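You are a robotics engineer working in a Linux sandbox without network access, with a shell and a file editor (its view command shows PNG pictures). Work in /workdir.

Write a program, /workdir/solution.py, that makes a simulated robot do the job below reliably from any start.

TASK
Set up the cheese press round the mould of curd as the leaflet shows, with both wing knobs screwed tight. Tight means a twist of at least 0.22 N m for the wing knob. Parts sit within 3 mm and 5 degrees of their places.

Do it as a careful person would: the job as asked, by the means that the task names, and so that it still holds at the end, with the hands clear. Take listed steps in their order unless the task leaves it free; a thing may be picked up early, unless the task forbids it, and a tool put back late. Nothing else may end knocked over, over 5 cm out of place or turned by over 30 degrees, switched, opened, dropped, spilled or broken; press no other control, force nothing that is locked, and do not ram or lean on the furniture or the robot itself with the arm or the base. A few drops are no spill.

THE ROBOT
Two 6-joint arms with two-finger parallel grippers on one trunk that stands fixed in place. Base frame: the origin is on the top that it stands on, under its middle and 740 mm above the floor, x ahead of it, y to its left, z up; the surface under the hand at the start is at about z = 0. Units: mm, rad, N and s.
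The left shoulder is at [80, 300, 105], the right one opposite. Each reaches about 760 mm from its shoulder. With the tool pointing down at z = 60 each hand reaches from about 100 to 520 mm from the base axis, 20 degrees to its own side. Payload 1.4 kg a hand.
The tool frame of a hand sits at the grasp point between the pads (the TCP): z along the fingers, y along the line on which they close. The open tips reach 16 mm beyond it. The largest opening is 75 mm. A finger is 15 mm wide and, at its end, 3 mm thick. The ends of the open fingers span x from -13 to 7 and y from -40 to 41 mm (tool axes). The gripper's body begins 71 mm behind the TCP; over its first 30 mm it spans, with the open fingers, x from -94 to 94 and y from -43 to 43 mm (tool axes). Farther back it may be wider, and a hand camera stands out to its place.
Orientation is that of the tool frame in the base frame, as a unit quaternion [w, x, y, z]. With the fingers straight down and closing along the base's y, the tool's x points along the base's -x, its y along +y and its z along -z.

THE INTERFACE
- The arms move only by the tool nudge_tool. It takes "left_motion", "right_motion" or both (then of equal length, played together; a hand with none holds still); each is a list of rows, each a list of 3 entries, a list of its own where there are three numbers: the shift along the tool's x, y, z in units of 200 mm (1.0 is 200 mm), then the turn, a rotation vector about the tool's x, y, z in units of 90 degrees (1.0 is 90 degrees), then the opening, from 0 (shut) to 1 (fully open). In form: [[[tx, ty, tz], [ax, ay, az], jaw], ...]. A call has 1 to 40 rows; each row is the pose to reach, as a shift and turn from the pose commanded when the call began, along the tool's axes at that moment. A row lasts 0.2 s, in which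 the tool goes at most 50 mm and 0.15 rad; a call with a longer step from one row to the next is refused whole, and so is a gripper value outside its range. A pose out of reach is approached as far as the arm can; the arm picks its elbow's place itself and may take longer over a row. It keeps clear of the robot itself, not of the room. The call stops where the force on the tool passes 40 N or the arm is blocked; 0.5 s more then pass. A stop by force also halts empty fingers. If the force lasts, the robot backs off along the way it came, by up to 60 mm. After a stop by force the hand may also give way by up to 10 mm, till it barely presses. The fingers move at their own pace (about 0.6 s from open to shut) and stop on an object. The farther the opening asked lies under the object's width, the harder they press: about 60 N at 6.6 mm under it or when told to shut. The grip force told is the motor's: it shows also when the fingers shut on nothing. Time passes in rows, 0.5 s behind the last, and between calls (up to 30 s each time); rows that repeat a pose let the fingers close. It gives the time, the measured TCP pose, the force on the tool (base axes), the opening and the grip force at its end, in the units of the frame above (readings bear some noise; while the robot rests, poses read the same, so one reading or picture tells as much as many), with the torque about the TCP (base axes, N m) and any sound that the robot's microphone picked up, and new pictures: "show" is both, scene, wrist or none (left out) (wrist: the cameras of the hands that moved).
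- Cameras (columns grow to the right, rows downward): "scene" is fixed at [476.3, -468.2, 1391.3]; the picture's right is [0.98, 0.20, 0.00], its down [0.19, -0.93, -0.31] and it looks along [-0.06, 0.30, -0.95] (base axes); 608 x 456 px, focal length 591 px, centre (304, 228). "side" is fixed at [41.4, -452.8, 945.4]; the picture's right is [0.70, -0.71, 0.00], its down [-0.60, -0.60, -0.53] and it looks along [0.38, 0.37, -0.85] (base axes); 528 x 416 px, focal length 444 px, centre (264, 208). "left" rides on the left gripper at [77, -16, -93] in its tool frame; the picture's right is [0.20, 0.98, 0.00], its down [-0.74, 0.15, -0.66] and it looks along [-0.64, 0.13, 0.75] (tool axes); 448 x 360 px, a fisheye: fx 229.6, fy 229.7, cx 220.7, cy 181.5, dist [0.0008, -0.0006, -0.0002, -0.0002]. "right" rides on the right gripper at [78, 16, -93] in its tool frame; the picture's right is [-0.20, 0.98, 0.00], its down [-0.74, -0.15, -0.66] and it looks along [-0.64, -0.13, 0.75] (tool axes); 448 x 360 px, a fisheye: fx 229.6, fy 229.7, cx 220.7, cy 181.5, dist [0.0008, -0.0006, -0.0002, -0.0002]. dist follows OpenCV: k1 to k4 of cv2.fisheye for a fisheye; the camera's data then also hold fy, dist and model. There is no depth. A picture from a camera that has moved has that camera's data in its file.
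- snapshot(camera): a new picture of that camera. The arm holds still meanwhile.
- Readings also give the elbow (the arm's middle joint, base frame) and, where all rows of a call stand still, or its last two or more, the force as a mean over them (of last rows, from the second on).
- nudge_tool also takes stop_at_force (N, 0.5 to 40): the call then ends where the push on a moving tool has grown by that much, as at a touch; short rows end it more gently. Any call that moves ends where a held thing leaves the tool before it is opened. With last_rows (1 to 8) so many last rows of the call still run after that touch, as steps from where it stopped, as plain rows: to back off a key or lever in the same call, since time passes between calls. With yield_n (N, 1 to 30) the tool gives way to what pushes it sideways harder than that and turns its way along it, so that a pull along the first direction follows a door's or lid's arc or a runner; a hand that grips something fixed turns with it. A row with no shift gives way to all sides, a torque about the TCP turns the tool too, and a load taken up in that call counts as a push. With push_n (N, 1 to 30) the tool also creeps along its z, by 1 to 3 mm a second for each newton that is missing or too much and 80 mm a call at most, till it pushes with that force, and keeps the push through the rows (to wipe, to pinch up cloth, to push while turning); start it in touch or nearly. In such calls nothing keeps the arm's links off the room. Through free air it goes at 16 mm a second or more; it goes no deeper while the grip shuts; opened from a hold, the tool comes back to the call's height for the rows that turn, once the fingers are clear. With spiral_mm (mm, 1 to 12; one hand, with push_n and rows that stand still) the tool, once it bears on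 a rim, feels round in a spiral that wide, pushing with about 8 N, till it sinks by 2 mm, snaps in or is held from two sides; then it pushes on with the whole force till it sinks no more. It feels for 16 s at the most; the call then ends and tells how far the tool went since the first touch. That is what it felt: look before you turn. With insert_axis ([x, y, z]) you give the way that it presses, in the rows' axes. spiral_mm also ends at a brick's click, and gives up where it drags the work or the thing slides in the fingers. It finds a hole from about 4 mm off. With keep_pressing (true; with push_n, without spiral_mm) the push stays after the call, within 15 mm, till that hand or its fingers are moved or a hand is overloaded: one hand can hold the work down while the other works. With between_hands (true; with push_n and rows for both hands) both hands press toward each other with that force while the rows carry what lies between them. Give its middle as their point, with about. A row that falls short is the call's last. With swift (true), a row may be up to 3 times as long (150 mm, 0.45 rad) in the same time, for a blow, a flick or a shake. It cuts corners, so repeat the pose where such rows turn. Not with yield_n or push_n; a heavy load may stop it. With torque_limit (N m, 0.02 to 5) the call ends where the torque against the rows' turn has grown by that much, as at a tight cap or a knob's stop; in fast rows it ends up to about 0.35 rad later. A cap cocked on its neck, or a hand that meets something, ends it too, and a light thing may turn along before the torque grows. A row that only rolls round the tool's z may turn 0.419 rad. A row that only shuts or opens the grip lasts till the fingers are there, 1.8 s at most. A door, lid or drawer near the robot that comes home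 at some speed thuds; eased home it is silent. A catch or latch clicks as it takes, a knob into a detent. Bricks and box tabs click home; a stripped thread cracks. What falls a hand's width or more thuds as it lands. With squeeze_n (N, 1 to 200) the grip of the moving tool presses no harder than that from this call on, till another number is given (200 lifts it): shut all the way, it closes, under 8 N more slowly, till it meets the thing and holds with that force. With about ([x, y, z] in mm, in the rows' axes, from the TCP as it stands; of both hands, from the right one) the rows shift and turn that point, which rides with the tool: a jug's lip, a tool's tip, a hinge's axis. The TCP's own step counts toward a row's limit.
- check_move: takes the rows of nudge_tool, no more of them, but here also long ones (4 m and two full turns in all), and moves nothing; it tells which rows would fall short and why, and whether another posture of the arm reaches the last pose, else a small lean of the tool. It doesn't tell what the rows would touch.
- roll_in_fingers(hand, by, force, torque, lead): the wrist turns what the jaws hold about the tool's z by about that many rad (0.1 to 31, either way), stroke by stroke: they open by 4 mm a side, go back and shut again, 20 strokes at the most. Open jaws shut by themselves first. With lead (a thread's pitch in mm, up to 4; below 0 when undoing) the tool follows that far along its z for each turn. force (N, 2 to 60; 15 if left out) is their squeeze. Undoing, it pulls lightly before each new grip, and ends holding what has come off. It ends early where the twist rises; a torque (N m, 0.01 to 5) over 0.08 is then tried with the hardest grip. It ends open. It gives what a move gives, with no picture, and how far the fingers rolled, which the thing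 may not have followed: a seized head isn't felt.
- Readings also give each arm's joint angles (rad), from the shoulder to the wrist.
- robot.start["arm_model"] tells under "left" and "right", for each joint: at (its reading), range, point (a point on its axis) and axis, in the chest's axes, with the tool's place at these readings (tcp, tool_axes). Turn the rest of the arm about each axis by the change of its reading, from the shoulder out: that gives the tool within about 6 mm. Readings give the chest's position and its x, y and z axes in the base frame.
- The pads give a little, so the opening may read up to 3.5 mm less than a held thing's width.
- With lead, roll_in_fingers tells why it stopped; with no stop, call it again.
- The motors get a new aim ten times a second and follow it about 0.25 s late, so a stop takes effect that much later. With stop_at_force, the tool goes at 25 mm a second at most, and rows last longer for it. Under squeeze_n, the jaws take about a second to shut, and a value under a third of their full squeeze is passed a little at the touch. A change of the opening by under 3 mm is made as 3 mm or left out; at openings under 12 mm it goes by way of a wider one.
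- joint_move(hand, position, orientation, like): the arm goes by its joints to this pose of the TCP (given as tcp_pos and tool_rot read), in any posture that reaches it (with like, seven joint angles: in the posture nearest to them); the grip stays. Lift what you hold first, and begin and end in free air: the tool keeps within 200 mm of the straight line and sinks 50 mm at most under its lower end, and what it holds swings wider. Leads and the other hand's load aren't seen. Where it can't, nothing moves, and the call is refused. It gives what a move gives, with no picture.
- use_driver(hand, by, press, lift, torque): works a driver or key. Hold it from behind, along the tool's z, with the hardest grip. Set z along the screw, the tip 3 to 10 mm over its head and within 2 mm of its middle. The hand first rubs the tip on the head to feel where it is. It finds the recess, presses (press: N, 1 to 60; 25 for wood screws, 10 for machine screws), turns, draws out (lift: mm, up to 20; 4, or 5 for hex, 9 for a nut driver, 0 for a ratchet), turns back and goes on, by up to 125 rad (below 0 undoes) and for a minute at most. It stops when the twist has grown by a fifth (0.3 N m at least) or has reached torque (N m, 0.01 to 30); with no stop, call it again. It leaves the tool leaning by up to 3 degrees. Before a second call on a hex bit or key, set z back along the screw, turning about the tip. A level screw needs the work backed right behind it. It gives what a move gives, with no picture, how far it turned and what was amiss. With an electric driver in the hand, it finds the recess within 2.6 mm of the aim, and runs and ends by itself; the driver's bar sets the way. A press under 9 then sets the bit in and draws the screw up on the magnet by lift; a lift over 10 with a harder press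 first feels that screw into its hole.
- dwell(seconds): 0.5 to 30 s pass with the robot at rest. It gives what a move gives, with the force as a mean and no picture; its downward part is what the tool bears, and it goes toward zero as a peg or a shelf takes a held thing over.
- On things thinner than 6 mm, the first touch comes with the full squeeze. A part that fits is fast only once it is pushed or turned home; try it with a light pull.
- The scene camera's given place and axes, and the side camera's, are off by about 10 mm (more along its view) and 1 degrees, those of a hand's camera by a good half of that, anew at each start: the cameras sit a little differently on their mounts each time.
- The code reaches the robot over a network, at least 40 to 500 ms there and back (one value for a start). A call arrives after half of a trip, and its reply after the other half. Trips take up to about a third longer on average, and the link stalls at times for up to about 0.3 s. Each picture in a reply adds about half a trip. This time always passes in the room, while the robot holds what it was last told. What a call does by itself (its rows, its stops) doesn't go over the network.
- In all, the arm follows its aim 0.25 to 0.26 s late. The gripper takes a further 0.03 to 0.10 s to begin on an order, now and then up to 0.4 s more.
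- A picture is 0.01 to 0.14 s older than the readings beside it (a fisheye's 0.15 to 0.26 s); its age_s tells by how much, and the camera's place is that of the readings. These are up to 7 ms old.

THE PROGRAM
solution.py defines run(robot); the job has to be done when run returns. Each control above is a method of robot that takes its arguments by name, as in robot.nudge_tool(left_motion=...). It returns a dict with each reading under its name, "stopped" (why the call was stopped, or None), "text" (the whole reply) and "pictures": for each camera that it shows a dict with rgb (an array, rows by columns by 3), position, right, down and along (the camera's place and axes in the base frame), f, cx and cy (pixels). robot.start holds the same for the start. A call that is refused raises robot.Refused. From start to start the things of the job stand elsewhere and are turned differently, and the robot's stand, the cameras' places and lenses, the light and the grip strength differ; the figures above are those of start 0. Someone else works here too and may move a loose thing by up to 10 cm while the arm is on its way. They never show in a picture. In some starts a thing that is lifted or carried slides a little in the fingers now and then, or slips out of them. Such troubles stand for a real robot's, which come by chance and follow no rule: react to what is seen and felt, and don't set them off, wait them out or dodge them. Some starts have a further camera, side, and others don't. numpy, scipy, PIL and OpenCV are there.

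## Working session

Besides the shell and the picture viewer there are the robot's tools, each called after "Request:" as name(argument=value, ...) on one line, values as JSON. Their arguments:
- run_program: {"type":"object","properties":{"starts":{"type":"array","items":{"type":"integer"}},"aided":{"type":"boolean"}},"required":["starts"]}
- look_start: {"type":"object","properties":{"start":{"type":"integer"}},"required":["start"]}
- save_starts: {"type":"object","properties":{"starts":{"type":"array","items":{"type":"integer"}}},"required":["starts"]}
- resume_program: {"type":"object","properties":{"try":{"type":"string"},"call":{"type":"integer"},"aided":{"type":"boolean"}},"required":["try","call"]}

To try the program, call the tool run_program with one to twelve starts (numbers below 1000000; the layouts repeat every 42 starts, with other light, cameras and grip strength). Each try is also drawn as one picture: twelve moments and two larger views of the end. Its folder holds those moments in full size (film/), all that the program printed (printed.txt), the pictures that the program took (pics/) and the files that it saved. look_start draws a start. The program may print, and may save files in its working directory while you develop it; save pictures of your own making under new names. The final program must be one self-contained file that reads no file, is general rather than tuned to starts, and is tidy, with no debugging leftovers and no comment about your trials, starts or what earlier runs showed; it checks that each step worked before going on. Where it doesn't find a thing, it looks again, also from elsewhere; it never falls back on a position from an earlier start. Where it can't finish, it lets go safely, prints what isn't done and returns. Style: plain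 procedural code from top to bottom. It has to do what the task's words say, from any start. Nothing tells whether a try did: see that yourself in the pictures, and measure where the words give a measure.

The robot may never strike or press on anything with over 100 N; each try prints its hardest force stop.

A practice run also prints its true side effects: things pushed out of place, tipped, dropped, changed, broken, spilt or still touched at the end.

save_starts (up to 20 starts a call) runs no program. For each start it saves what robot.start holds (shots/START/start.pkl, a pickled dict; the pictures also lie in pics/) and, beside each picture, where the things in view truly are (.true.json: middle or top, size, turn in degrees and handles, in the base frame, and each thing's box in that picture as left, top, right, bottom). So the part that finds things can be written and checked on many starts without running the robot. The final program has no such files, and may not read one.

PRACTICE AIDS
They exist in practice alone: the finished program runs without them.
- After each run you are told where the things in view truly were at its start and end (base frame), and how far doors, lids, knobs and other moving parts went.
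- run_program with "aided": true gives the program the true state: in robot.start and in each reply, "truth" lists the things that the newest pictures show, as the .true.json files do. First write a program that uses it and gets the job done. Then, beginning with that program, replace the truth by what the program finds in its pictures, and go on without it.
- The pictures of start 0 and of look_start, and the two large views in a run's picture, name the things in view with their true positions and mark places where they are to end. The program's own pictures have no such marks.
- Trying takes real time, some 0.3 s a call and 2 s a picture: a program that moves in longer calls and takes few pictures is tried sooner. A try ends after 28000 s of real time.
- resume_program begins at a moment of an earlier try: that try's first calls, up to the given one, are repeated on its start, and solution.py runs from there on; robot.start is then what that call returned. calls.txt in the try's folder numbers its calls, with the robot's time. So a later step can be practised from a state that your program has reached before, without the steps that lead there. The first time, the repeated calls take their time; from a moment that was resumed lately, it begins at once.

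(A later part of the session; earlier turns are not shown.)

```bash
cd /workdir && cat src/f_motion.py src/g_rest.py src/h_look.py
```

```text
# ---------------------------------------------------------------- moving the arms
# The joints are soft and have friction, so each command leads its aim by the friction in the way that the joint is to
# go, by the give under the load and the wanted push, and by a learnt remainder.

STIFFNESS = np.array([80.0, 80, 80, 10, 10, 10]) * 1000
FRICTION = np.array([0.41, 0.34, 0.41, 0.92, 0.67, 0.78]) * DEG
link = Record(robot=None, reply=None)


class Setback(Exception):
    """A step did not work and may be tried again."""


def read_joints(reply, hand):
    w, x, y, z = reply[hand + "_tool_rot"]
    return ik(hand, pose(Rotation.from_quat([x, y, z, w]).as_matrix(), reply[hand + "_tcp_pos"]))


def take_readings(reply):
    link.reply = reply
    for hand in SIDE:
        hand_moved(hand, read_joints(reply, hand))
        set_gap(hand, reply[hand + "_finger_gap"])


def give(hand, q, force, point, torque=(0, 0, 0)):
    """How far the joints' commands must lead for this force and torque (room's axes, N and N mm) at a point of the tool."""
    R = true_pose(hand, q)[:3, :3]
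    force = R.T @ force
    return arm_jacobian(hand, q + arms[hand].errors[:6]).T @ np.r_[force, np.cross(point, force) + R.T @ torque] / STIFFNESS


def friction_lead(hand, q, lean):
    """The lead that overcomes the joints' friction, which grows with the arm's own weight on them, and their sag."""
    _, elbow, knuckle, _, T = arm_points(hand, q + 1e-4 * np.eye(7, 6))
    lift = 2.1 * elbow[:, 2] + 4.0 * knuckle[:, 2] + 93 * T[:, 2, 2]
    drag = (lift[:6] - lift[6]) / 1e-4 / STIFFNESS
    return lean * (FRICTION + np.abs(drag)) + 0.24 * drag


def load_give(hand, q):
    arm = arms[hand]
    if arm.held is None:
        return 0.0
    return give(hand, q, arm.weight * UP, apply(frames[arm.held].T, MODELS[frames[arm.held].kind].middle))


def send(hand, commands, jaws, **options):
    """Plays joint commands as rows; ends with a setback if the robot stops them."""
    arm, rows, last = arms[hand], [], arms[hand].command
    for command, jaw in zip(commands, np.broadcast_to(jaws, len(commands))):
        command = np.clip(command, JOINT_LOW + [0, 0, FOREARM_BEND + 0.1, 0, 0, 0] + 0.01, JOINT_HIGH - 0.01)
        step = inv(fk(hand, last)) @ fk(hand, command)
        n = int(max(norm(step[:3, 3]) / 45, norm(rotvec(step[:3, :3])) / 0.135)) + 1
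        rows += [(last + (command - last) * (k + 1) / n, float(jaw)) for k in range(n)]
        last = command
    for first in range(0, len(rows), 40):
        part, back = rows[first:first + 40], inv(fk(hand, arm.command))
        steps = [back @ fk(hand, command) for command, _ in part]
        motion = [[(step[:3, 3] / 200).tolist(), (rotvec(step[:3, :3]) / (np.pi / 2)).tolist(), jaw] for step, (_, jaw) in zip(steps, part)]
        was = arm.q, arm.command  #D
        take_readings(link.robot.nudge_tool(**{hand + "_motion": motion}, **options))
        dev_move(hand, was, part)  #D
        arm.command, arm.jaw = part[-1]
        if link.reply["stopped"]:
            arm.command = arm.q
            raise Setback(link.reply["stopped"])
        if "short" in link.reply["text"]:
            note("SHORT", link.reply["text"][:600])  #D
            arm.command = arm.q
            raise Setback(f"the {hand} arm fell short")


def drive(hand, qs, leads=0.0, jaws=None, learn=True, **options):
    """Takes the joints through these readings, one a row; `leads` are further leads of the commands, for a push."""
    arm, commands, lean = arms[hand], [], np.zeros(6)
    for before, q in zip([arm.q, *qs], qs):
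        lean = np.clip(lean + (q - before) / (0.2 * DEG), -1, 1)
        commands.append(q + arm.bias + friction_lead(hand, q, lean) + load_give(hand, q))
    send(hand, np.array(commands) + leads, arm.jaw if jaws is None else jaws, **options)
    if learn and np.abs(qs[-1] - arm.q).max() < 3 * DEG:
        arm.bias = np.clip(arm.bias + 0.45 * (qs[-1] - arm.q) * (np.abs(lean) > 0.9), -1.5 * DEG, 1.5 * DEG)


def eased(length, step):
    """Fractions of a way, one a row, that start and end gently."""
    places, at = [], 0.0
    while at < length - 0.05 * step or not places:
        at += min(step, 0.45 * step + 0.8 * at, 0.2 * step + 0.45 * (length - at))
        places.append(min(at / max(length, 1e-6), 1))
    return np.array(places[:-1] + [1.0])


def way_length(A, B):
    return max(norm(A[:3, 3] - B[:3, 3]), 280 * norm(rotvec(A[:3, :3].T @ B[:3, :3])))


def straight(hand, A, B, step):
    qs = joints_for(hand, np.array([blend(A, B, t) for t in eased(way_length(A, B), step)]))
    if joint_room(qs).min() < -0.02:
        raise Setback(f"the {hand} arm can't reach that far")
    return qs


def glide(hand, T, step=12.0, **options):
    """Moves the tool in a straight line, `step` mm a row."""
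    drive(hand, straight(hand, world(hand), T, step), **options)


def settle(hand, T, within, points=np.zeros((1, 3)), tries=3):
    """Corrects the tool till these points of it are as near to their places as asked, and returns how near they are."""
    for attempt in range(tries + 1):
        off = norm((apply(world(hand), points) - apply(T, points)) * [1, 1, 0.4]).max()
        if off < within or attempt == tries:
            return off
        q = straight(hand, T, T, 1)[-1]
        drive(hand, [(arms[hand].q + q) / 2, q])


def set_jaws(hand, opening, **options):
    send(hand, [arms[hand].command] * 2, opening / 75, **options)


# ---------------------------------------------------------------- paths through free air
# Paths run in stances: the tool's bearing, distance and height from the arm's foot, and its swing, lean and tilt.

STANCE_SCALE = np.array([400, 1, 1, 170, 200, 200])


def stance_of(hand, T):
    p, y = T[:3, 3] - arm_foot(hand), T[:3, 1]
    swing, lean = np.arctan2(-y[0], y[1]), np.arcsin(y[2])
    z = (rz(swing) @ rx(lean)).T @ T[:3, 2]
    return np.array([heading(p), np.hypot(p[0], p[1]), p[2], wrap(swing - heading(p)), lean, np.arctan2(z[0], -z[2])])


def stance_poses(hand, stances):
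    bearing, distance, height, swing, lean, tilt = np.asarray(stances, float).T
    T = np.tile(np.eye(4), (len(bearing), 1, 1))
    T[:, :3, :3] = Rotation.from_euler("ZXY", np.column_stack([bearing + swing, lean, -tilt])).as_matrix() @ DOWN
    T[:, :3, 3] = arm_foot(hand) + np.column_stack([distance * np.cos(bearing), distance * np.sin(bearing), height])
    return T


def plan_path(hand, goal, balls, margin):
    """Grows two trees of stances, from here and from the goal, till they meet. Returns a path that keeps a margin from
    everything, as rows of stance and clearance, or None."""
    ends = np.array([stance_of(hand, world(hand)), stance_of(hand, goal)]) * STANCE_SCALE
    end_room = clearance(hand, joints_for(hand, stance_poses(hand, ends / STANCE_SCALE)), balls)
    floor = min(ends[:, 2].min() - 5, 130)
    sway = np.array([120, 110, 130, 110, 30, 90]) * ([1, 1, 1, 1, 0.3, 0.3] if arms[hand].held in ("mould", "dish") else np.ones(6))
    random = np.random.default_rng(1)

    def free(points):
        qs = joints_for(hand, stance_poses(hand, points / STANCE_SCALE))
        away = norm(points[:, None] - ends)
        good = (joint_room(qs) > np.minimum(0.05, 0.001 * away.min(1) - 0.03)) & (points[:, 2] > floor)
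        if good.any():
            good[good] = clearance(hand, qs[good], balls, limit=margin + 1) > np.minimum(margin, (end_room - 2 + 0.12 * away[good]).min(1))
        return good

    def between(a, b):
        return a + (b - a) * np.linspace(0, 1, int(norm(b - a) / 12) + 2)[:, None]

    def shortened(path):
        for _ in range(40):
            i, j = np.sort(random.choice(len(path), 2, replace=False))
            leg = between(path[i], path[j])
            if norm(path[j] - path[i]) < 0.97 * norm(np.diff(path[i:j + 1], axis=0)).sum() and free(leg).all():
                path = np.vstack([path[:i], leg, path[j + 1:]])
        qs = joints_for(hand, stance_poses(hand, path / STANCE_SCALE))
        return np.column_stack([path / STANCE_SCALE, clearance(hand, qs, balls)])

    trees, tried = [[ends[:1]], [ends[1:]]], set()
    for _ in range(40):
        tips = [np.array([branch[-1] for branch in tree]) for tree in trees]
        gaps = norm(tips[0][:, None] - tips[1])
        pairs = [divmod(k, len(tips[1])) for k in np.argsort(gaps.ravel())[:len(tried) + 4].tolist()]
        for i, j in [pair for pair in pairs if pair not in tried][:4]:
            tried.add((i, j))
            bridge = between(tips[0][i], tips[1][j])
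            if free(bridge).all():
                return shortened(np.vstack([trees[0][i][:-1], bridge, trees[1][j][-2::-1]]))
        for tree, nodes, others in zip(trees, tips, tips[::-1]):
            aims = np.vstack([nodes[random.integers(len(nodes), size=16)], others[random.integers(len(others), size=8)]])
            aims += random.normal(size=aims.shape) * sway + [0, 0, 40, 0, 0, 0]
            aims[:, 4:] = np.clip(aims[:, 4:], ends[:, 4:].min(0) - 2 * sway[4:], ends[:, 4:].max(0) + 2 * sway[4:])
            roots = norm(aims[:, None] - nodes).argmin(1)
            shoots = nodes[roots, None] + unit(aims - nodes[roots])[:, None] * (12 * np.arange(1, 9)[:, None])
            lengths = free(shoots.reshape(-1, 6)).reshape(len(aims), -1).cumprod(1).sum(1)
            tree += [np.vstack([tree[root], shoot[:n]]) for root, shoot, n in zip(roots, shoots, lengths) if n]
    return None


def travel(hand, goal, opening=None):
    """Takes the tool to a pose round whatever is in the way, the slower the nearer it passes."""
    arm = arms[hand]
    balls = carried_balls(hand) if opening is None else np.vstack([carried_balls(hand), hand_balls(hand, opening)[:2 * len(FINGER_BALLS)]])
    path = plan_path(hand, goal, balls, 24)
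    if path is None:
        path = plan_path(hand, goal, balls, 12)
    if path is None:
        raise Setback(f"the {hand} arm finds no free way")
    poses = stance_poses(hand, path[:, :6])
    qs = joints_for(hand, poses)
    steps = np.maximum([way_length(A, B) for A, B in zip(poses, poses[1:])], 260 * np.abs(np.diff(qs, axis=0)).max(1))
    speed = np.clip(1.1 * minimum_filter1d(path[1:, 6], 5), 12, 28 if arm.held else 38)
    rows = np.r_[0, np.cumsum(steps / speed + 1e-6)]
    at = eased(rows[-1], 1.0) * rows[-1]
    qs = np.column_stack([np.interp(np.r_[at, at[-1]], rows, q) for q in qs.T])
    arm.bias = arm.bias * np.exp(-norm(qs[-1] - arm.q))
    drive(hand, qs, jaws=None if opening is None else opening / 75, learn=False)


# ---------------------------------------------------------------- how the parts may lie

def resting(kind, R):
    """The pose of a part that lies on the top turned so, with its middle over the origin."""
    shape = MODELS[kind]
    return pose(R, (*-(R @ shape.middle)[:2] * (abs(R[2, 2]) < 0.9), -(shape.corners @ R[2]).min()))


RESTING = {kind: [resting(kind, np.eye(3))] for kind in MODELS}
for lying in ("spring", "pin", "knob"):
    RESTING[lying].append(resting(lying, rx(np.pi / 2)))


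# ---------------------------------------------------------------- looking

SEEN = 0.3
ROUND = ("mould", "follower", "block", "spring", "washer", "pin")


def take_view(camera):
    picture = link.robot.snapshot(camera=camera)["pictures"][camera]
    if camera + " camera" not in frames:
        left, _, right = np.linalg.svd(np.array([picture["right"], picture["down"], picture["along"]]).T)
        put(camera + " camera", pose(left @ right, picture["position"]), (12, 20, 1.2 * DEG, 1.2 * DEG))
    view = make_view(camera + " camera", picture)
    view.picture = picture  #D
    return view


def doubt(name):
    """The standard error of a thing's own place."""
    block = frames[name].block
    return np.sqrt(belief.cov[block[:3], block[:3]].max())


def shaken(name, mm):
    """Allows for a thing having shifted by about that much on what it stands on."""
    shape = MODELS[frames[name].kind]
    upright = abs(world(name)[2, 2]) > 0.9
    loosen(name, mm, 0.1 * mm, 0.0, 0.0 if frames[name].kind in ROUND and upright else min(mm / shape.radius, 0.2))


def slid(name, mm):
    """Allows for a held thing having slid and swivelled between the pads."""
    frame = frames[name]
    swivel = min(mm * 1.2 * DEG, 8 * DEG)
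    back = inv(frame.T)
    turn = np.vstack([np.cross(back[:3, 3], back[:3, :3].T).T, back[:3, :3]])
    ways = np.hstack([np.vstack([back[:3, :3], np.zeros((3, 3))]) * [mm, 0.2 * mm, mm], turn * [0.4 * swivel, swivel, 0.4 * swivel]])
    if frame.kind in ROUND:
        ways[5] = 0
    belief.cov[np.ix_(frame.block, frame.block)] += ways @ ways.T


def shown(view, name):
    """Whether enough of a thing is in the view to judge it."""
    shape = MODELS[frames[name].kind]
    size = shape.radius * view.f / norm(apply(world(name), shape.middle) - world(view.camera)[:3, 3])
    return size > 5 and len(outline(view, name).points) > max(12, 1.0 * min(size, 60))


def match_among(view, name, guesses):
    """Fits a thing from the likeliest of several poses, of which the first is favoured, and keeps the best fit."""
    frame, rated = frames[name], []
    for k, T in enumerate(guesses):
        frame.T = inv(world(frame.parent)) @ T
        edges = outline(view, name, 1.5)
        if len(edges.points) >= 6:
            pixels, normals, _, weights = linearise(edges)
            rated.append((map_scores(view, pixels, normals, weights) + (k == 0), k))
    frame.T = inv(world(frame.parent)) @ guesses[0]
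    before, best = remember(), (0.0, remember())
    for _, k in sorted(rated, reverse=True)[:5]:
        frame.T = inv(world(frame.parent)) @ guesses[k]
        best = max(best, (match(view, [name]) + 0.04 * (k == 0), remember()), key=lambda item: item[0])
        restore(before)
    restore(best[1])


def look(camera, *wanted, guesses=None):
    """Takes a picture and corrects the filter by it. Returns how well each thing that should show agrees with it.
    `guesses` are motions, in the room's axes, that the first wanted thing may have made."""
    view = take_view(camera)
    unsure = wanted[0] if guesses is not None else None
    if unsure:
        guesses = inv(world(frames[unsure].parent)) @ guesses @ world(unsure)
    eye = world(view.camera)[:3, 3]
    for name in things():
        shaken(name, 0.1)
    if camera in SIDE and arms[camera].gap > 30 and not arms[camera].held and doubt(view.camera) > 0.35:
        match(view, fingers(camera), SEEN)
    held = [arm.held for arm in arms.values() if arm.held]
    if camera in SIDE and arms[camera].held:
        match(view, [arms[camera].held], SEEN)
    around = sorted(things(), key=lambda name: norm(apply(world(name), MODELS[frames[name].kind].middle) - eye) - 2 * MODELS[frames[name].kind].radius)
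    around = [name for name in around if name != "leaflet" and shown(view, name)]
    around = [name for k, name in enumerate(around) if k < 9 or name in wanted]
    around = [name for name in around if name != unsure]
    known = [name for name in around if doubt(name) < 1.6] or around
    before = remember()
    match(view, known)
    if min([agreement(outline(view, name)) for name in known], default=1) < SEEN:
        known = [name for name in known if agreement(outline(view, name)) >= SEEN]
        restore(before)
        match(view, known)
    for name in around:
        if name not in known or doubt(name) > 1:
            match(view, [name], SEEN + 0.05)
    if unsure:
        match_among(view, unsure, world(frames[unsure].parent) @ guesses)
        around.append(unsure)
    for hand in SIDE:
        if hand != camera and norm(world(hand)[:3, 3] - eye) < 420:
            match(view, fingers(hand) + [name for name in held if name == arms[hand].held], SEEN)
    found = {name: agreement(outline(view, name)) for name in around + [name for name in held if shown(view, name)]}
    trace_view(view, found, wanted)  #D
    return found


PARKED = {hand: stance_poses(hand, [(65 * DEG * side, 230, 240, 0, 0, 20 * DEG)])[0] for hand, side in SIDE.items()}


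def park(hand):
    if way_length(world(hand), PARKED[hand]) > 40:
        travel(hand, PARKED[hand])


def room_beside(hand, qs, other_poses):
    """The clearance of these joint readings, with the other tool where it is and at each of the given poses."""
    other, balls = arms[OTHER[hand]], carried_balls(hand, 75)
    room, now = clearance(hand, qs, balls, limit=60), other.q
    for T in other_poses:
        other.q = joints_for(OTHER[hand], T)
        locate_hand(OTHER[hand])
        room = np.minimum(room, clearance(hand, qs, balls[:1], things(), limit=60))
    other.q = now
    locate_hand(OTHER[hand])
    return room


def viewpoints(hand, points, distance, steepness, across=None, other_poses=()):
    """Tool poses from which the hand's camera sees the points, the best first: near to the given distance and
    steepness, and if possible square to the direction `across`."""
    random, n, target = np.random.default_rng(2), 4000, np.mean(points, 0)
    bearing = heading(target - arm_foot(hand)) + random.uniform(-1.7, 1.7, n)
    steep, far = np.clip(steepness + random.normal(size=n) * 0.3, 0.1, 1.5), distance * np.exp(random.uniform(-0.1, 0.8, n))
    ray = np.column_stack([np.cos(bearing) * np.cos(steep), np.sin(bearing) * np.cos(steep), -np.sin(steep)])
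    angles = np.column_stack([bearing + np.pi / 2, np.pi / 2 + steep, random.normal(size=n) * 0.6, -random.uniform(15, 27, n) * DEG])
    R = Rotation.from_euler("ZXZ", angles[:, :3]).as_matrix() @ Rotation.from_euler("x", angles[:, 3:]).as_matrix()
    T = np.tile(np.eye(4), (n, 1, 1))
    T[:, :3, :3], T[:, :3, 3] = R, target - ray * far[:, None]
    T = T @ inv(frames[hand + " camera"].T)
    qs = joints_for(hand, T)
    cost = 2 * np.log(far / distance) + (steep - steepness) ** 2 + 0.15 * angles[:, 2] ** 2
    if across is not None:
        cost += 2.5 * (np.cos(bearing - heading(across))) ** 2
    best = [k for k in np.argsort(cost) if joint_room(qs[k]) > 0.12 and T[k, 2, 3] > 70 and abs(T[k, 2, 1]) < 0.85][:150]
    best = [k for k, room in zip(best, room_beside(hand, qs[best], other_poses) if best else []) if room > 32][:40]
    own = [hand] + fingers(hand)
    for k in best:
        cost[k] += 4 * hidden(target - ray[k] * far[k], np.array(points), own, [OTHER[hand]]).mean()
    return [T[k] for k in sorted(best, key=lambda k: cost[k])]


def go_and_see(hand, points, distance, steepness, across=None, other_poses=()):
    """Takes the hand to where its camera sees the points; tells whether there is such a place."""
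    for T in viewpoints(hand, points, distance, steepness, across, other_poses)[:3]:
        try:
            travel(hand, T, 75)
            return True
        except Setback:
            continue
    return False
```

```bash
cd /workdir && cat src/i_grasp.py src/j_steps.py
```

```text
# ---------------------------------------------------------------- grasps

WEIGHT = dict(dish=1.0, mould=3.0, follower=0.8, block=0.4, wooden_bar=0.9, metal_bar=1.6, spring=0.2, washer=0.0, knob=0.15, pin=0.1)
LIFT = dict(pin=40.0)
SPREAD = 18.0


def grasp(point, depth, tilt, width, turn=0, roll=0, cost=0.0):
    """The tool's pose on a part, with angles in degrees: the pads' middle line meets the point `depth` from the tips."""
    R = rz(turn * DEG) @ rx(roll * DEG) @ ry(-tilt * DEG) @ DOWN
    return Record(T=pose(R, np.array(point, float) - R @ [-0.42 * depth, 0, 16 - 0.9 * depth]), width=width,
                  cost=cost + 0.3 * (abs(tilt * DEG) - 0.3) ** 2)


def turns(count):
    return np.array([pose(rz(2 * np.pi * k / count)) for k in range(count)])


def bar_grasps(width, height, reach):
    """Grasps of a bar by its edges, deep or shallow, and by its faces."""
    places, tilts = range(-60, 61, 12), [*range(-30, 30, 15), *range(28, 80, 6)]
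    return ([grasp((x, 0, z), depth, t, width, cost=(x / reach) ** 2 + extra) for x in places for t in tilts
             for z, depth, extra in ((max(height - 5.5, 5), 7.5, 0), (height - 2.5, 6, 1))]
            + [grasp((x, side * (width / 2 - 9), height / 2), 10, t, height, 0, -90 * side, (x / 90) ** 2)
               for x in places for t in range(-30, 46, 15) for side in (1, -1)])


STEEP, SLANTED = (-15, 0, 10, 20, 28, 35, 42, 48), (0, 10, 20, 28, 35, 42, 46, 50, 54, 60, 66, 72, 80, 90, 105, 120)
GRASPS = dict(
    dish=[grasp(rz(a * DEG) @ (3 * np.tan((t - 20) * DEG), side * 58, 17), 5, t, 3, a) for t in STEEP for side in (1, -1)
          for a in range(0, 360, 15) if abs(wrap(a - 90 * (1 + side), 360)) > 40],
    mould=[grasp((8 * np.tan((t - 20) * DEG), side * 43, 63), 8, t, 4.5) for t in STEEP for side in (1, -1)],
    follower=[grasp((0, 0, z), 8, t, 42.5, cost=0.05 * (z - 28)) for t in STEEP + (54,) for z in (28, 32)],
    block=[grasp((0, 0, 16), 8, t, 56) for t in STEEP + (54,)],
    wooden_bar=bar_grasps(2 * D["wy"], D["wh"], 45),
    metal_bar=bar_grasps(2 * D["my"], D["mz"], 35),
    spring=[grasp((0, 0, 25), depth, t, 21, cost=0.06 * (9 - depth)) for t in SLANTED for depth in (9, 5)],
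    washer=[grasp((0, 0, 2.3), 5, t, 26.5) for t in SLANTED[:12]],
    knob=[grasp((0, 0, 17), depth, t, 48, 90, cost=0.08 * (8 - depth)) for t in SLANTED + (-75, -90, -105, -120) for depth in (8, 4.5)],
    pin=[grasp((0, 0, 76), 7, t, 17) for t in SLANTED],
)
SYMMETRY = dict(dish=turns(1), mould=turns(24), follower=turns(24), block=turns(24), wooden_bar=turns(2), metal_bar=turns(2),
                spring=np.concatenate([turns(24), shift(0, 0, D["sh"]) @ pose(rx(np.pi)) @ turns(24)]), washer=turns(24),
                knob=turns(2), pin=turns(24))


def opening_for(width):
    return min(width + (SPREAD if width > 4 else 14), 75)


def strain(hand, tools, widths, spread, ignore=(), extra=(), bold=False):
    """A cost for each series of tool poses (shape n, k, 4, 4) by how near it comes to things and to the joints' ends."""
    qs = joints_for(hand, tools)
    room = joint_room(qs).min(1)
    within = (room > (0.0 if bold else 0.05)) & (tools[:, 0, 2, 3] > 5)
    tight = 0.1 / np.maximum(room, 0.03)
    cost = np.where(within, tight + 0.5 * tight ** 3 + 0.12 * ((qs[:, 0, 4] - np.pi / 2) ** 2 + qs[:, 0, 5] ** 2), np.inf)
    for width in set(widths):
        good = np.flatnonzero(within & (widths == width))
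        if len(good):
            balls = wary_balls(hand, opening_for(width) + spread)
            near = clearance(hand, qs[good].reshape(-1, 6), balls, ignore, extra, False, 12).reshape(len(good), -1).min(1)
            cost[good] += np.where(near > (-2 if bold else 1), 3 / np.maximum(near, 1) + 3 * np.maximum(1 - near, 0), np.inf)
    return cost


def pick_costs(hand, name, where):
    """For each grasp of a part that lies at `where`: the cost of taking it so, and the best of the part's symmetries."""
    kind = frames[name].kind
    grasps, symmetry = GRASPS[kind], SYMMETRY[kind]
    at = (where @ symmetry[None] @ np.array([g.T for g in grasps])[:, None]).reshape(-1, 4, 4)
    widths = np.repeat([g.width for g in grasps], len(symmetry))
    costs = 6 * at[:, 2, 1] ** 2 * (kind in ROUND)
    good = (costs < 1) & (at[:, 2, 2] < 0.2) & (joint_room(joints_for(hand, shift(0, 0, LIFT.get(kind, 30)) @ at)) > 0.04)
    tools = np.stack([at[good] @ shift(0, 0, -back) for back in (0, 22, 60)], 1)
    costs[good] += strain(hand, tools, widths[good], 0, [name], [(kind, where)])
    costs = np.where(good, costs, np.inf).reshape(len(grasps), -1)
    return costs.min(1), costs.argmin(1)


def place_costs(hand, name, seat, held_at, widths, bold=False):
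    """For each tool pose on the part: the cost of putting the part in its seat so, the best way round, and the drop."""
    parts = np.array([seat_pose(seat, way) for way in seat.ways])
    at, widths = (parts[None] @ held_at[:, None]).reshape(-1, 4, 4), np.repeat(widths, len(parts))
    rise = seat.entry() - seat.height()
    costs = strain(hand, np.stack([shift(0, 0, rise + up) @ at for up in (0, 20)], 1), widths, -10, [name], bold=bold)
    costs += np.tile(seat.way_costs, len(held_at))
    drops, lowest = np.zeros(len(at)), np.full(len(at), np.inf)
    for drop in seat.drops:
        todo = np.flatnonzero(np.isfinite(costs) & (lowest > 0.8 + 0.05 * drop))
        low = shift(0, 0, drop) @ at[todo]
        tools = np.stack([low, shift(0, 0, (rise - drop) / 2) @ low, low @ shift(0, 0, -20), low @ shift(0, 0, -45)], 1)
        cost = strain(hand, tools, widths[todo], -6, [name], bold=bold) + 0.05 * drop
        better = todo[cost < lowest[todo]]
        lowest[better], drops[better] = cost[cost < lowest[todo]], drop
    costs, drops = (costs + lowest).reshape(len(held_at), -1) / 2, drops.reshape(len(held_at), -1)
    return costs.min(1), costs.argmin(1), drops[np.arange(len(held_at)), costs.argmin(1)]


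def free_spots(name):
    """Places on the top, the handiest first, where a part could be set down clear of everything."""
    grid = np.array([(x, y, 5.0) for x in range(170, 480, 25) for y in range(-450, 451, 25)])
    room = np.min([solid_distance(solid, grid) for solid in FIXTURES], 0)
    for other in set(things()) - {name}:
        for solid in MODELS[frames[other].kind].solids:
            room = np.minimum(room, np.min([solid_distance(solid, apply(inv(world(other)), grid + UP * z)) for z in (0, 12)], 0))
    room -= MODELS[frames[name].kind].radius
    cost = np.where(room > 20, norm(grid[:, :2] - (250, 0)) / 300 - np.minimum(room, 90) / 60, np.inf)
    spots = []
    while np.isfinite(cost.min()) and len(spots) < 7:
        spots.append(grid[cost.argmin(), :2])
        cost[norm(grid[:, :2] - spots[-1]) < 90] = np.inf
    return spots


def stopovers(name):
    """Batches of poses in which a part may be set down to be taken anew: first high on the press, then on the top."""
    kind = frames[name].kind
    support = dict(wooden_bar="block", spring="wooden_bar", metal_bar="wooden_bar").get(kind)
    if support:
        top = apply(world(support), MODELS[support].middle * [1, 1, 2])
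        angles = [0] if kind == "spring" else np.array([25, 40, 55, 125, 140, 155]) * DEG
        yield [pose(rz(heading(world("base")[:3, 0]) + a), top) for a in angles]
    for spot in free_spots(name):
        yield [shift(*spot, 0) @ turn @ rest for rest in RESTING[kind] for turn in turns(1 if kind in ROUND and rest[2, 2] > 0.9 else 8)
               if kind != "pin" or rest[2, 2] < 0.9]


def plan_transfer(name, seat):
    """Chooses the hand and the grasp that take a part to its seat, or else to a spot from where other grasps will."""
    kind, hands = frames[name].kind, list(SIDE)
    grasps = GRASPS[kind]
    own, widths, tools = np.array([g.cost for g in grasps]), np.array([g.width for g in grasps]), np.array([g.T for g in grasps])
    seating = np.concatenate([place_costs(hand, name, seat, tools, widths)[0] + own for hand in hands])
    stops, costs, symmetries = [], [], []
    for count, batch in enumerate(itertools.chain([[world(name)]], stopovers(name))):
        for where in batch:
            found = [pick_costs(hand, name, where) for hand in hands]
            stops.append(where)
            costs.append(np.concatenate([cost for cost, _ in found]))
            symmetries.append(np.concatenate([symmetry for _, symmetry in found]))
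        table = np.array(costs)
        onward = np.tile(seating, (len(stops) + 1, 1))
        for _ in range(2):
            to_go = (table + onward.min(0)).min(1)
            onward[1:] = 0.5 * table + np.tile(own, 2) + 2 + to_go[:, None]
            onward[1] = np.inf
        stop, choice = divmod((table[0] + onward).argmin(), len(seating))
        cost = table[0, choice] + onward[stop, choice]
        if cost < 4.5 + 2 * min(count, 1) + 0.7 * count:
            break
    return Record(hand=hands[choice // len(grasps)], grasp=grasps[choice % len(grasps)], symmetry=SYMMETRY[kind][symmetries[0][choice]],
                  cost=cost, spot=stops[stop - 1] @ SYMMETRY[kind][symmetries[stop - 1][choice]] if stop else None)


# ---------------------------------------------------------------- taking a part

def rest_at(name, T, mm, parent=None, height=0.3, lean=0.2 * DEG):
    put(name, T, (0, height, lean, 0), parent, frames[name].kind if name in frames else name.split()[0])
    shaken(name, mm)


def sight(hand, name):
    if look(hand, name).get(name, 0) < SEEN:
        raise Setback(f"the {name} isn't where it was")


def pick(name, plan):
    hand, grip, arm = plan.hand, plan.grasp, arms[plan.hand]
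    leaning = 0.1 < abs(world(name)[2, 1]) < 0.9
    rest_at(name, world(name) @ plan.symmetry, 3, None, *((1.5, 2 * DEG) if leaning else ()))
    expected = world(name)

    def tool(back):
        return world(name) @ grip.T @ shift(0, 0, -back)

    standoffs = np.array([shift(0, 0, up) @ tool(back) for back, up in ((85, 25), (80, 0), (60, 0))])
    qs = joints_for(hand, standoffs)
    good = joint_room(qs) > 0.05
    good[good] = clearance(hand, qs[good], hand_balls(hand, 75)) > 15
    travel(hand, standoffs[np.r_[good[:-1], True].argmax()], max(opening_for(grip.width), 50))
    sight(hand, name)
    if way_length(expected, world(name)) > 40:
        raise Setback(f"the {name} has moved")
    glide(hand, tool(28), 20, jaws=opening_for(grip.width) / 75)
    sight(hand, name)
    glide(hand, tool(12), 8)
    settle(hand, tool(12), 1.5, tries=2)
    glide(hand, tool(0), 6)
    settle(hand, tool(0), 1.0, tries=2)
    set_jaws(hand, 0)
    note("closed", name, round(arm.gap, 1), (inv(grip.T) @ inv(world(name)) @ world(hand))[:3, 3])  #D
    if abs(arm.gap - grip.width + 1) > 4:
        let_go(hand, opening_for(grip.width))
        shaken(name, 6)
        raise Setback(f"the fingers didn't close on the {name}")
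    grasped = inv(world(name)) @ world(hand)
    across = grip.T[:3, 1]
    grasped[:3, :3] = turn_onto(grasped[:3, 1], across) @ grasped[:3, :3]
    grasped[:3, 3] -= across * (across @ (grasped[:3, 3] - grip.T[:3, 3]))
    put(name, world(hand) @ inv(grasped), (0.2, 0.2, 0, 0), hand)
    slid(name, 2.0)
    arm.held, arm.weight, arm.held_gap, arm.width = name, WEIGHT[frames[name].kind], arm.gap, grip.width
    glide(hand, shift(0, 0, LIFT.get(frames[name].kind, 30)) @ world(hand), 8)
    note("lifted", name, round(arm.gap, 1), "bias", arm.bias / DEG)  #D
    check_hold(hand)


def check_hold(hand):
    arm = arms[hand]
    if arm.gap < arm.held_gap - 2.5 - 0.05 * arm.held_gap or arm.gap < 0.5:
        raise Setback(f"the {arm.held} has slipped out")


def let_go(hand, opening, parent=None):
    """Opens the fingers and draws them back."""
    arm, name = arms[hand], arms[hand].held
    if name:
        rest_at(name, world(name), 1.5, parent, 1.5, 1 * DEG)
        arm.held = None
        drive(hand, [arm.q], learn=False)
    set_jaws(hand, opening)
    glide(hand, world(hand) @ shift(0, 0, -45), 14)


# ---------------------------------------------------------------- putting a part in its seat

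def seat_pose(seat, way, height=None):
    """The part's pose over its seat, upright and turned the given way, with its foot at that height."""
    guide = world(seat.guide)
    place = apply(guide, np.array([seat.x, 0, seat.guide_z]))
    return pose(rz(heading(guide[:3, 0])), (*place[:2], seat.height() if height is None else height)) @ way


def make_seat(kind, guide, guide_z, support, support_z, x=0.0, drops=(0,)):
    """A seat: the part goes in at the height `guide_z` of its guide and comes to rest at `support_z` on its support."""
    ways, costs = turns(2 if kind in ("dish", "wooden_bar", "metal_bar") else 24), 0.0
    if kind == "dish":
        outward = -(world(guide) @ ways)[:, 0, 1]
        costs = np.where(outward > 0.5, np.inf, 0)
    leans = dict(washer=(0, 6, 12, 17), spring=(0, 3)).get(kind, (0,))
    return Record(guide=guide, guide_z=guide_z, x=x, drops=drops,
                  ways=np.array([way @ pose(ry(-lean * DEG)) for lean in leans for way in ways]),
                  way_costs=np.concatenate([costs + np.full(len(ways), 0.12 * lean) for lean in leans]),
                  entry=lambda: world(guide)[2, 3] + guide_z, height=lambda: world(support)[2, 3] + support_z)


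def lower_into(hand, name, seat):
    """Brings the held part over its seat, lines it up by sight, and lowers it into the mouth. Returns the tool's pose for
    each height of the part, and the height over the seat at which the part is to be let go."""
    arm, other, kind = arms[hand], OTHER[hand], frames[name].kind
    slid(name, 1.0)
    look(hand, name)
    cost, way, drop = (v[0] for v in place_costs(hand, name, seat, inv(frames[name].T)[None], [arm.width], True))
    note("place", name, "cost", round(cost, 2), "drop", drop)  #D
    if not np.isfinite(cost):
        raise Setback(f"the {name} can't be put in as it is held")

    def tool(height):
        return seat_pose(seat, seat.ways[way], height) @ inv(frames[name].T)

    def holes():
        return apply(frames[name].T, np.array([[-ROD_X, 0, 0], [ROD_X, 0, 0]]) if kind.endswith("bar") else np.zeros((1, 3)))

    travel(hand, tool(seat.entry() + 20))
    check_hold(hand)
    slid(name, 2.0)
    look(hand, name)
    cameras = [hand]
    for attempt in range(4):
        if attempt == 1:
            mouths = apply(tool(seat.entry()), holes())
            targets = [mouth + [x, y, 6] for mouth in mouths for x, y in ((-16, 0), (16, 0), (0, -16), (0, 16))]
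            if go_and_see(other, targets, 200, 0.5, mouths.mean(0) - world(hand + " camera")[:3, 3], [tool(seat.entry()), tool(seat.height() + drop)]):
                cameras = [other, hand]
        glide(hand, tool(seat.entry() + 10), 8)
        for _ in range(4):
            seen = [look(camera, name, seat.guide) for camera in cameras][-1]
            off = settle(hand, tool(seat.entry() + 6), 2.5, holes(), tries=0)
            settle(hand, tool(seat.entry() + 6), 0.6, holes())
            note("lined up", round(off, 1), (apply(world(hand), holes()) - apply(tool(seat.entry()), holes())).round(1).tolist()); dev_rel(name)  #D
            if off < 2.5:
                break
        check_hold(hand)
        if feel_in(hand, name, tool, holes(), seat):
            return tool, drop
        glide(hand, tool(seat.entry() + 12), 6)
        slid(name, 2.0)
        shaken("base", 1.5)
        lose_posture(hand)
    raise Setback(f"the {name} doesn't go in")


def feel_in(hand, name, tool, holes, seat):
    """Lowers the part on to the mouth of its seat and, if it stays there, rubs it round till it sinks in."""
    arm, entry = arms[hand], seat.entry()
    depth = min(8.0, entry - seat.height())

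    def sunk():
        note("sunk", (apply(world(hand), holes) - apply(tool(entry), holes)).round(1).tolist(), link.reply[hand + "_contact_force"])  #D
        return (apply(tool(entry), holes) - apply(world(hand), holes))[:, 2]

    glide(hand, tool(entry + 2), 3)
    settle(hand, tool(entry + 2), 0.6, holes, tries=2)
    glide(hand, tool(entry - max(depth, 6)), 2.5, learn=False)
    depths = first = sunk()
    for radius in (2.0, 3.5, 5.0, 6.5, None):
        if depths.min() > 0.55 * depth or (depths - first).min() > 4.5:
            return True
        steps = np.arange(20)
        sway = (radius or 0) * np.minimum(1, np.minimum(steps + 1, 19 - steps) / 4) * np.exp(1j * steps * np.pi / 4)
        press = give(hand, arm.q, -1.5 * UP, holes[depths.argmin()])
        if np.ptp(depths) > 4.5:
            pivot = apply(world(hand), holes[depths.argmax()])
            level = shift(*(pivot - apply(tool(entry - 3), holes[depths.argmax()]))[:2], 0) @ tool(entry - 3)
            path = [about(pivot, 0.6 * off.imag / ROD_X) @ level for off in sway]
        else:
            path = [shift(off.real, off.imag, 0) @ tool(entry - 3) for off in sway]
        if radius:
            drive(hand, joints_for(hand, np.array(path)), press, learn=False)
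            depths = sunk()
    return False


def slide_down(hand, name, tool, goal):
    """Lowers a part along its guide, giving way sideways. Where it sticks, it is eased up and rocked on down."""
    def level(height, rock=0.0):
        ideal, now = tool(height) @ frames[name].T, world(name)
        turn = rz(rotvec(now[:3, :3] @ ideal[:3, :3].T)[2])
        return pose(turn @ ideal[:3, :3] @ ry(rock), (*now[:2, 3], height)) @ inv(frames[name].T)

    stuck = 0
    while world(name)[2, 3] > goal + 4 and stuck < 5:
        height = world(name)[2, 3]
        aim = max(goal, height - 14)
        glide(hand, level(aim), 5, learn=False)
        note("down", round(world(name)[2, 3] - aim, 1), "lean", round(angle_between(world(name)[:3, 2], (tool(0) @ frames[name].T)[:3, 2]) / DEG, 1), link.reply[hand + "_contact_force"])  #D
        if world(name)[2, 3] > max(aim + 0.55 * (height - aim), goal + 4):
            stuck += 1
            slid(name, 1.5)
            look(hand, name)
            height = world(name)[2, 3] + 3
            glide(hand, level(height), 3, learn=False)
            rocking = [level(max(goal, height - 1.3 * k), 2 * DEG * np.sin(k * np.pi / 2)) for k in range(1, 13)]
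            drive(hand, joints_for(hand, np.array(rocking)), learn=False)
    return level


def check_seat(camera, name, seat):
    """Looks how a part has come to rest. If it is in its seat, it is taken to be exactly as high as that."""
    middle, bar = world(name)[:3, 3], name.endswith("bar")
    guesses = [shift(*middle + up * UP) @ pose(rot(world(name)[:3, 1] * lean * DEG)) @ shift(*-middle)
               for up in np.arange(0, seat.entry() - seat.height() + 5, 4) for lean in ((0, -3, 3, -6, 6) if bar else (0,))]
    seen = look(camera, name, guesses=np.array(guesses))[name]
    high, lean = world(name)[2, 3] - seat.height(), angle_between(world(name)[:3, 2], UP)
    note("placed", name, "seen", round(seen, 2), (inv(world("base")) @ world(name))[:3, 3], "high", round(high, 1), "lean", round(lean / DEG, 1))  #D
    if high > 3 or lean > 4 * DEG:
        return False
    rest_at(name, pose(rz(heading(world(name)[:3, 0])), (*world(name)[:2, 3], seat.height())), 0.6, "base")
    return True


def place(hand, name, seat):
    arm = arms[hand]
    tool, drop = lower_into(hand, name, seat)
    level = slide_down(hand, name, tool, seat.height() + drop + 2)
    if seat.guide_z < D["rodtop"] and name != "pin":
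        centre = apply(world("base"), seat.height() * UP) - seat_pose(seat, np.eye(4))[:3, 3]
        centred = shift(*centre[:2] * min(1, 1.5 / (norm(centre[:2]) + 1e-6)), 0) @ tool(seat.height() + drop + 2)
        settle(hand, centred, 0.5, frames[name].T[None, :3, 3], tries=2)
    arm.weight *= 0.5
    glide(hand, level(seat.height() + drop - 2 * (drop == 0)), 2, learn=False)
    note("seated", (world(hand) - tool(seat.height()))[:3, 3], link.reply[hand + "_contact_force"])  #D
    yaw = heading((world(name) @ inv(seat_pose(seat, np.eye(4))))[:3, 0])
    let_go(hand, opening_for(arm.width) - 6, "base")
    rest_at(name, seat_pose(seat, pose(rz(yaw))), 1.5, "base", 1.5, 1 * DEG)
    shaken("base", 1.0)
    if not check_seat(hand, name, seat):
        note("NOT SEATED")  #D


def set_down(hand, name, where):
    def tool(up):
        return shift(0, 0, up) @ where @ inv(frames[name].T)

    look(hand, name)
    travel(hand, tool(30))
    check_hold(hand)
    look(hand, name)
    glide(hand, tool(6), 8)
    settle(hand, tool(5), 1.5, tries=1)
    glide(hand, tool(-1), 3, learn=False)
    let_go(hand, opening_for(arms[hand].width))
    rest_at(name, where, 4)


def fetch(name, seat):
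    """Takes a part with a grasp that suits its seat, if need be after setting it down elsewhere; returns the hand."""
    for _ in range(3):
        plan = plan_transfer(name, seat)
        note("plan", name, plan.hand, "cost", round(plan.cost, 2), "tilt", round(np.degrees(np.arccos(-plan.grasp.T[2, 2]))), plan.grasp.T[:3, 3], None if plan.spot is None else plan.spot[:3, 2:].T)  #D
        if not np.isfinite(plan.cost):
            raise Setback(f"there is no way to take the {name}")
        park(OTHER[plan.hand])
        pick(name, plan)
        if plan.spot is None:
            return plan.hand
        set_down(plan.hand, name, plan.spot)
    raise Setback(f"no grasp of the {name} suits its seat")
```

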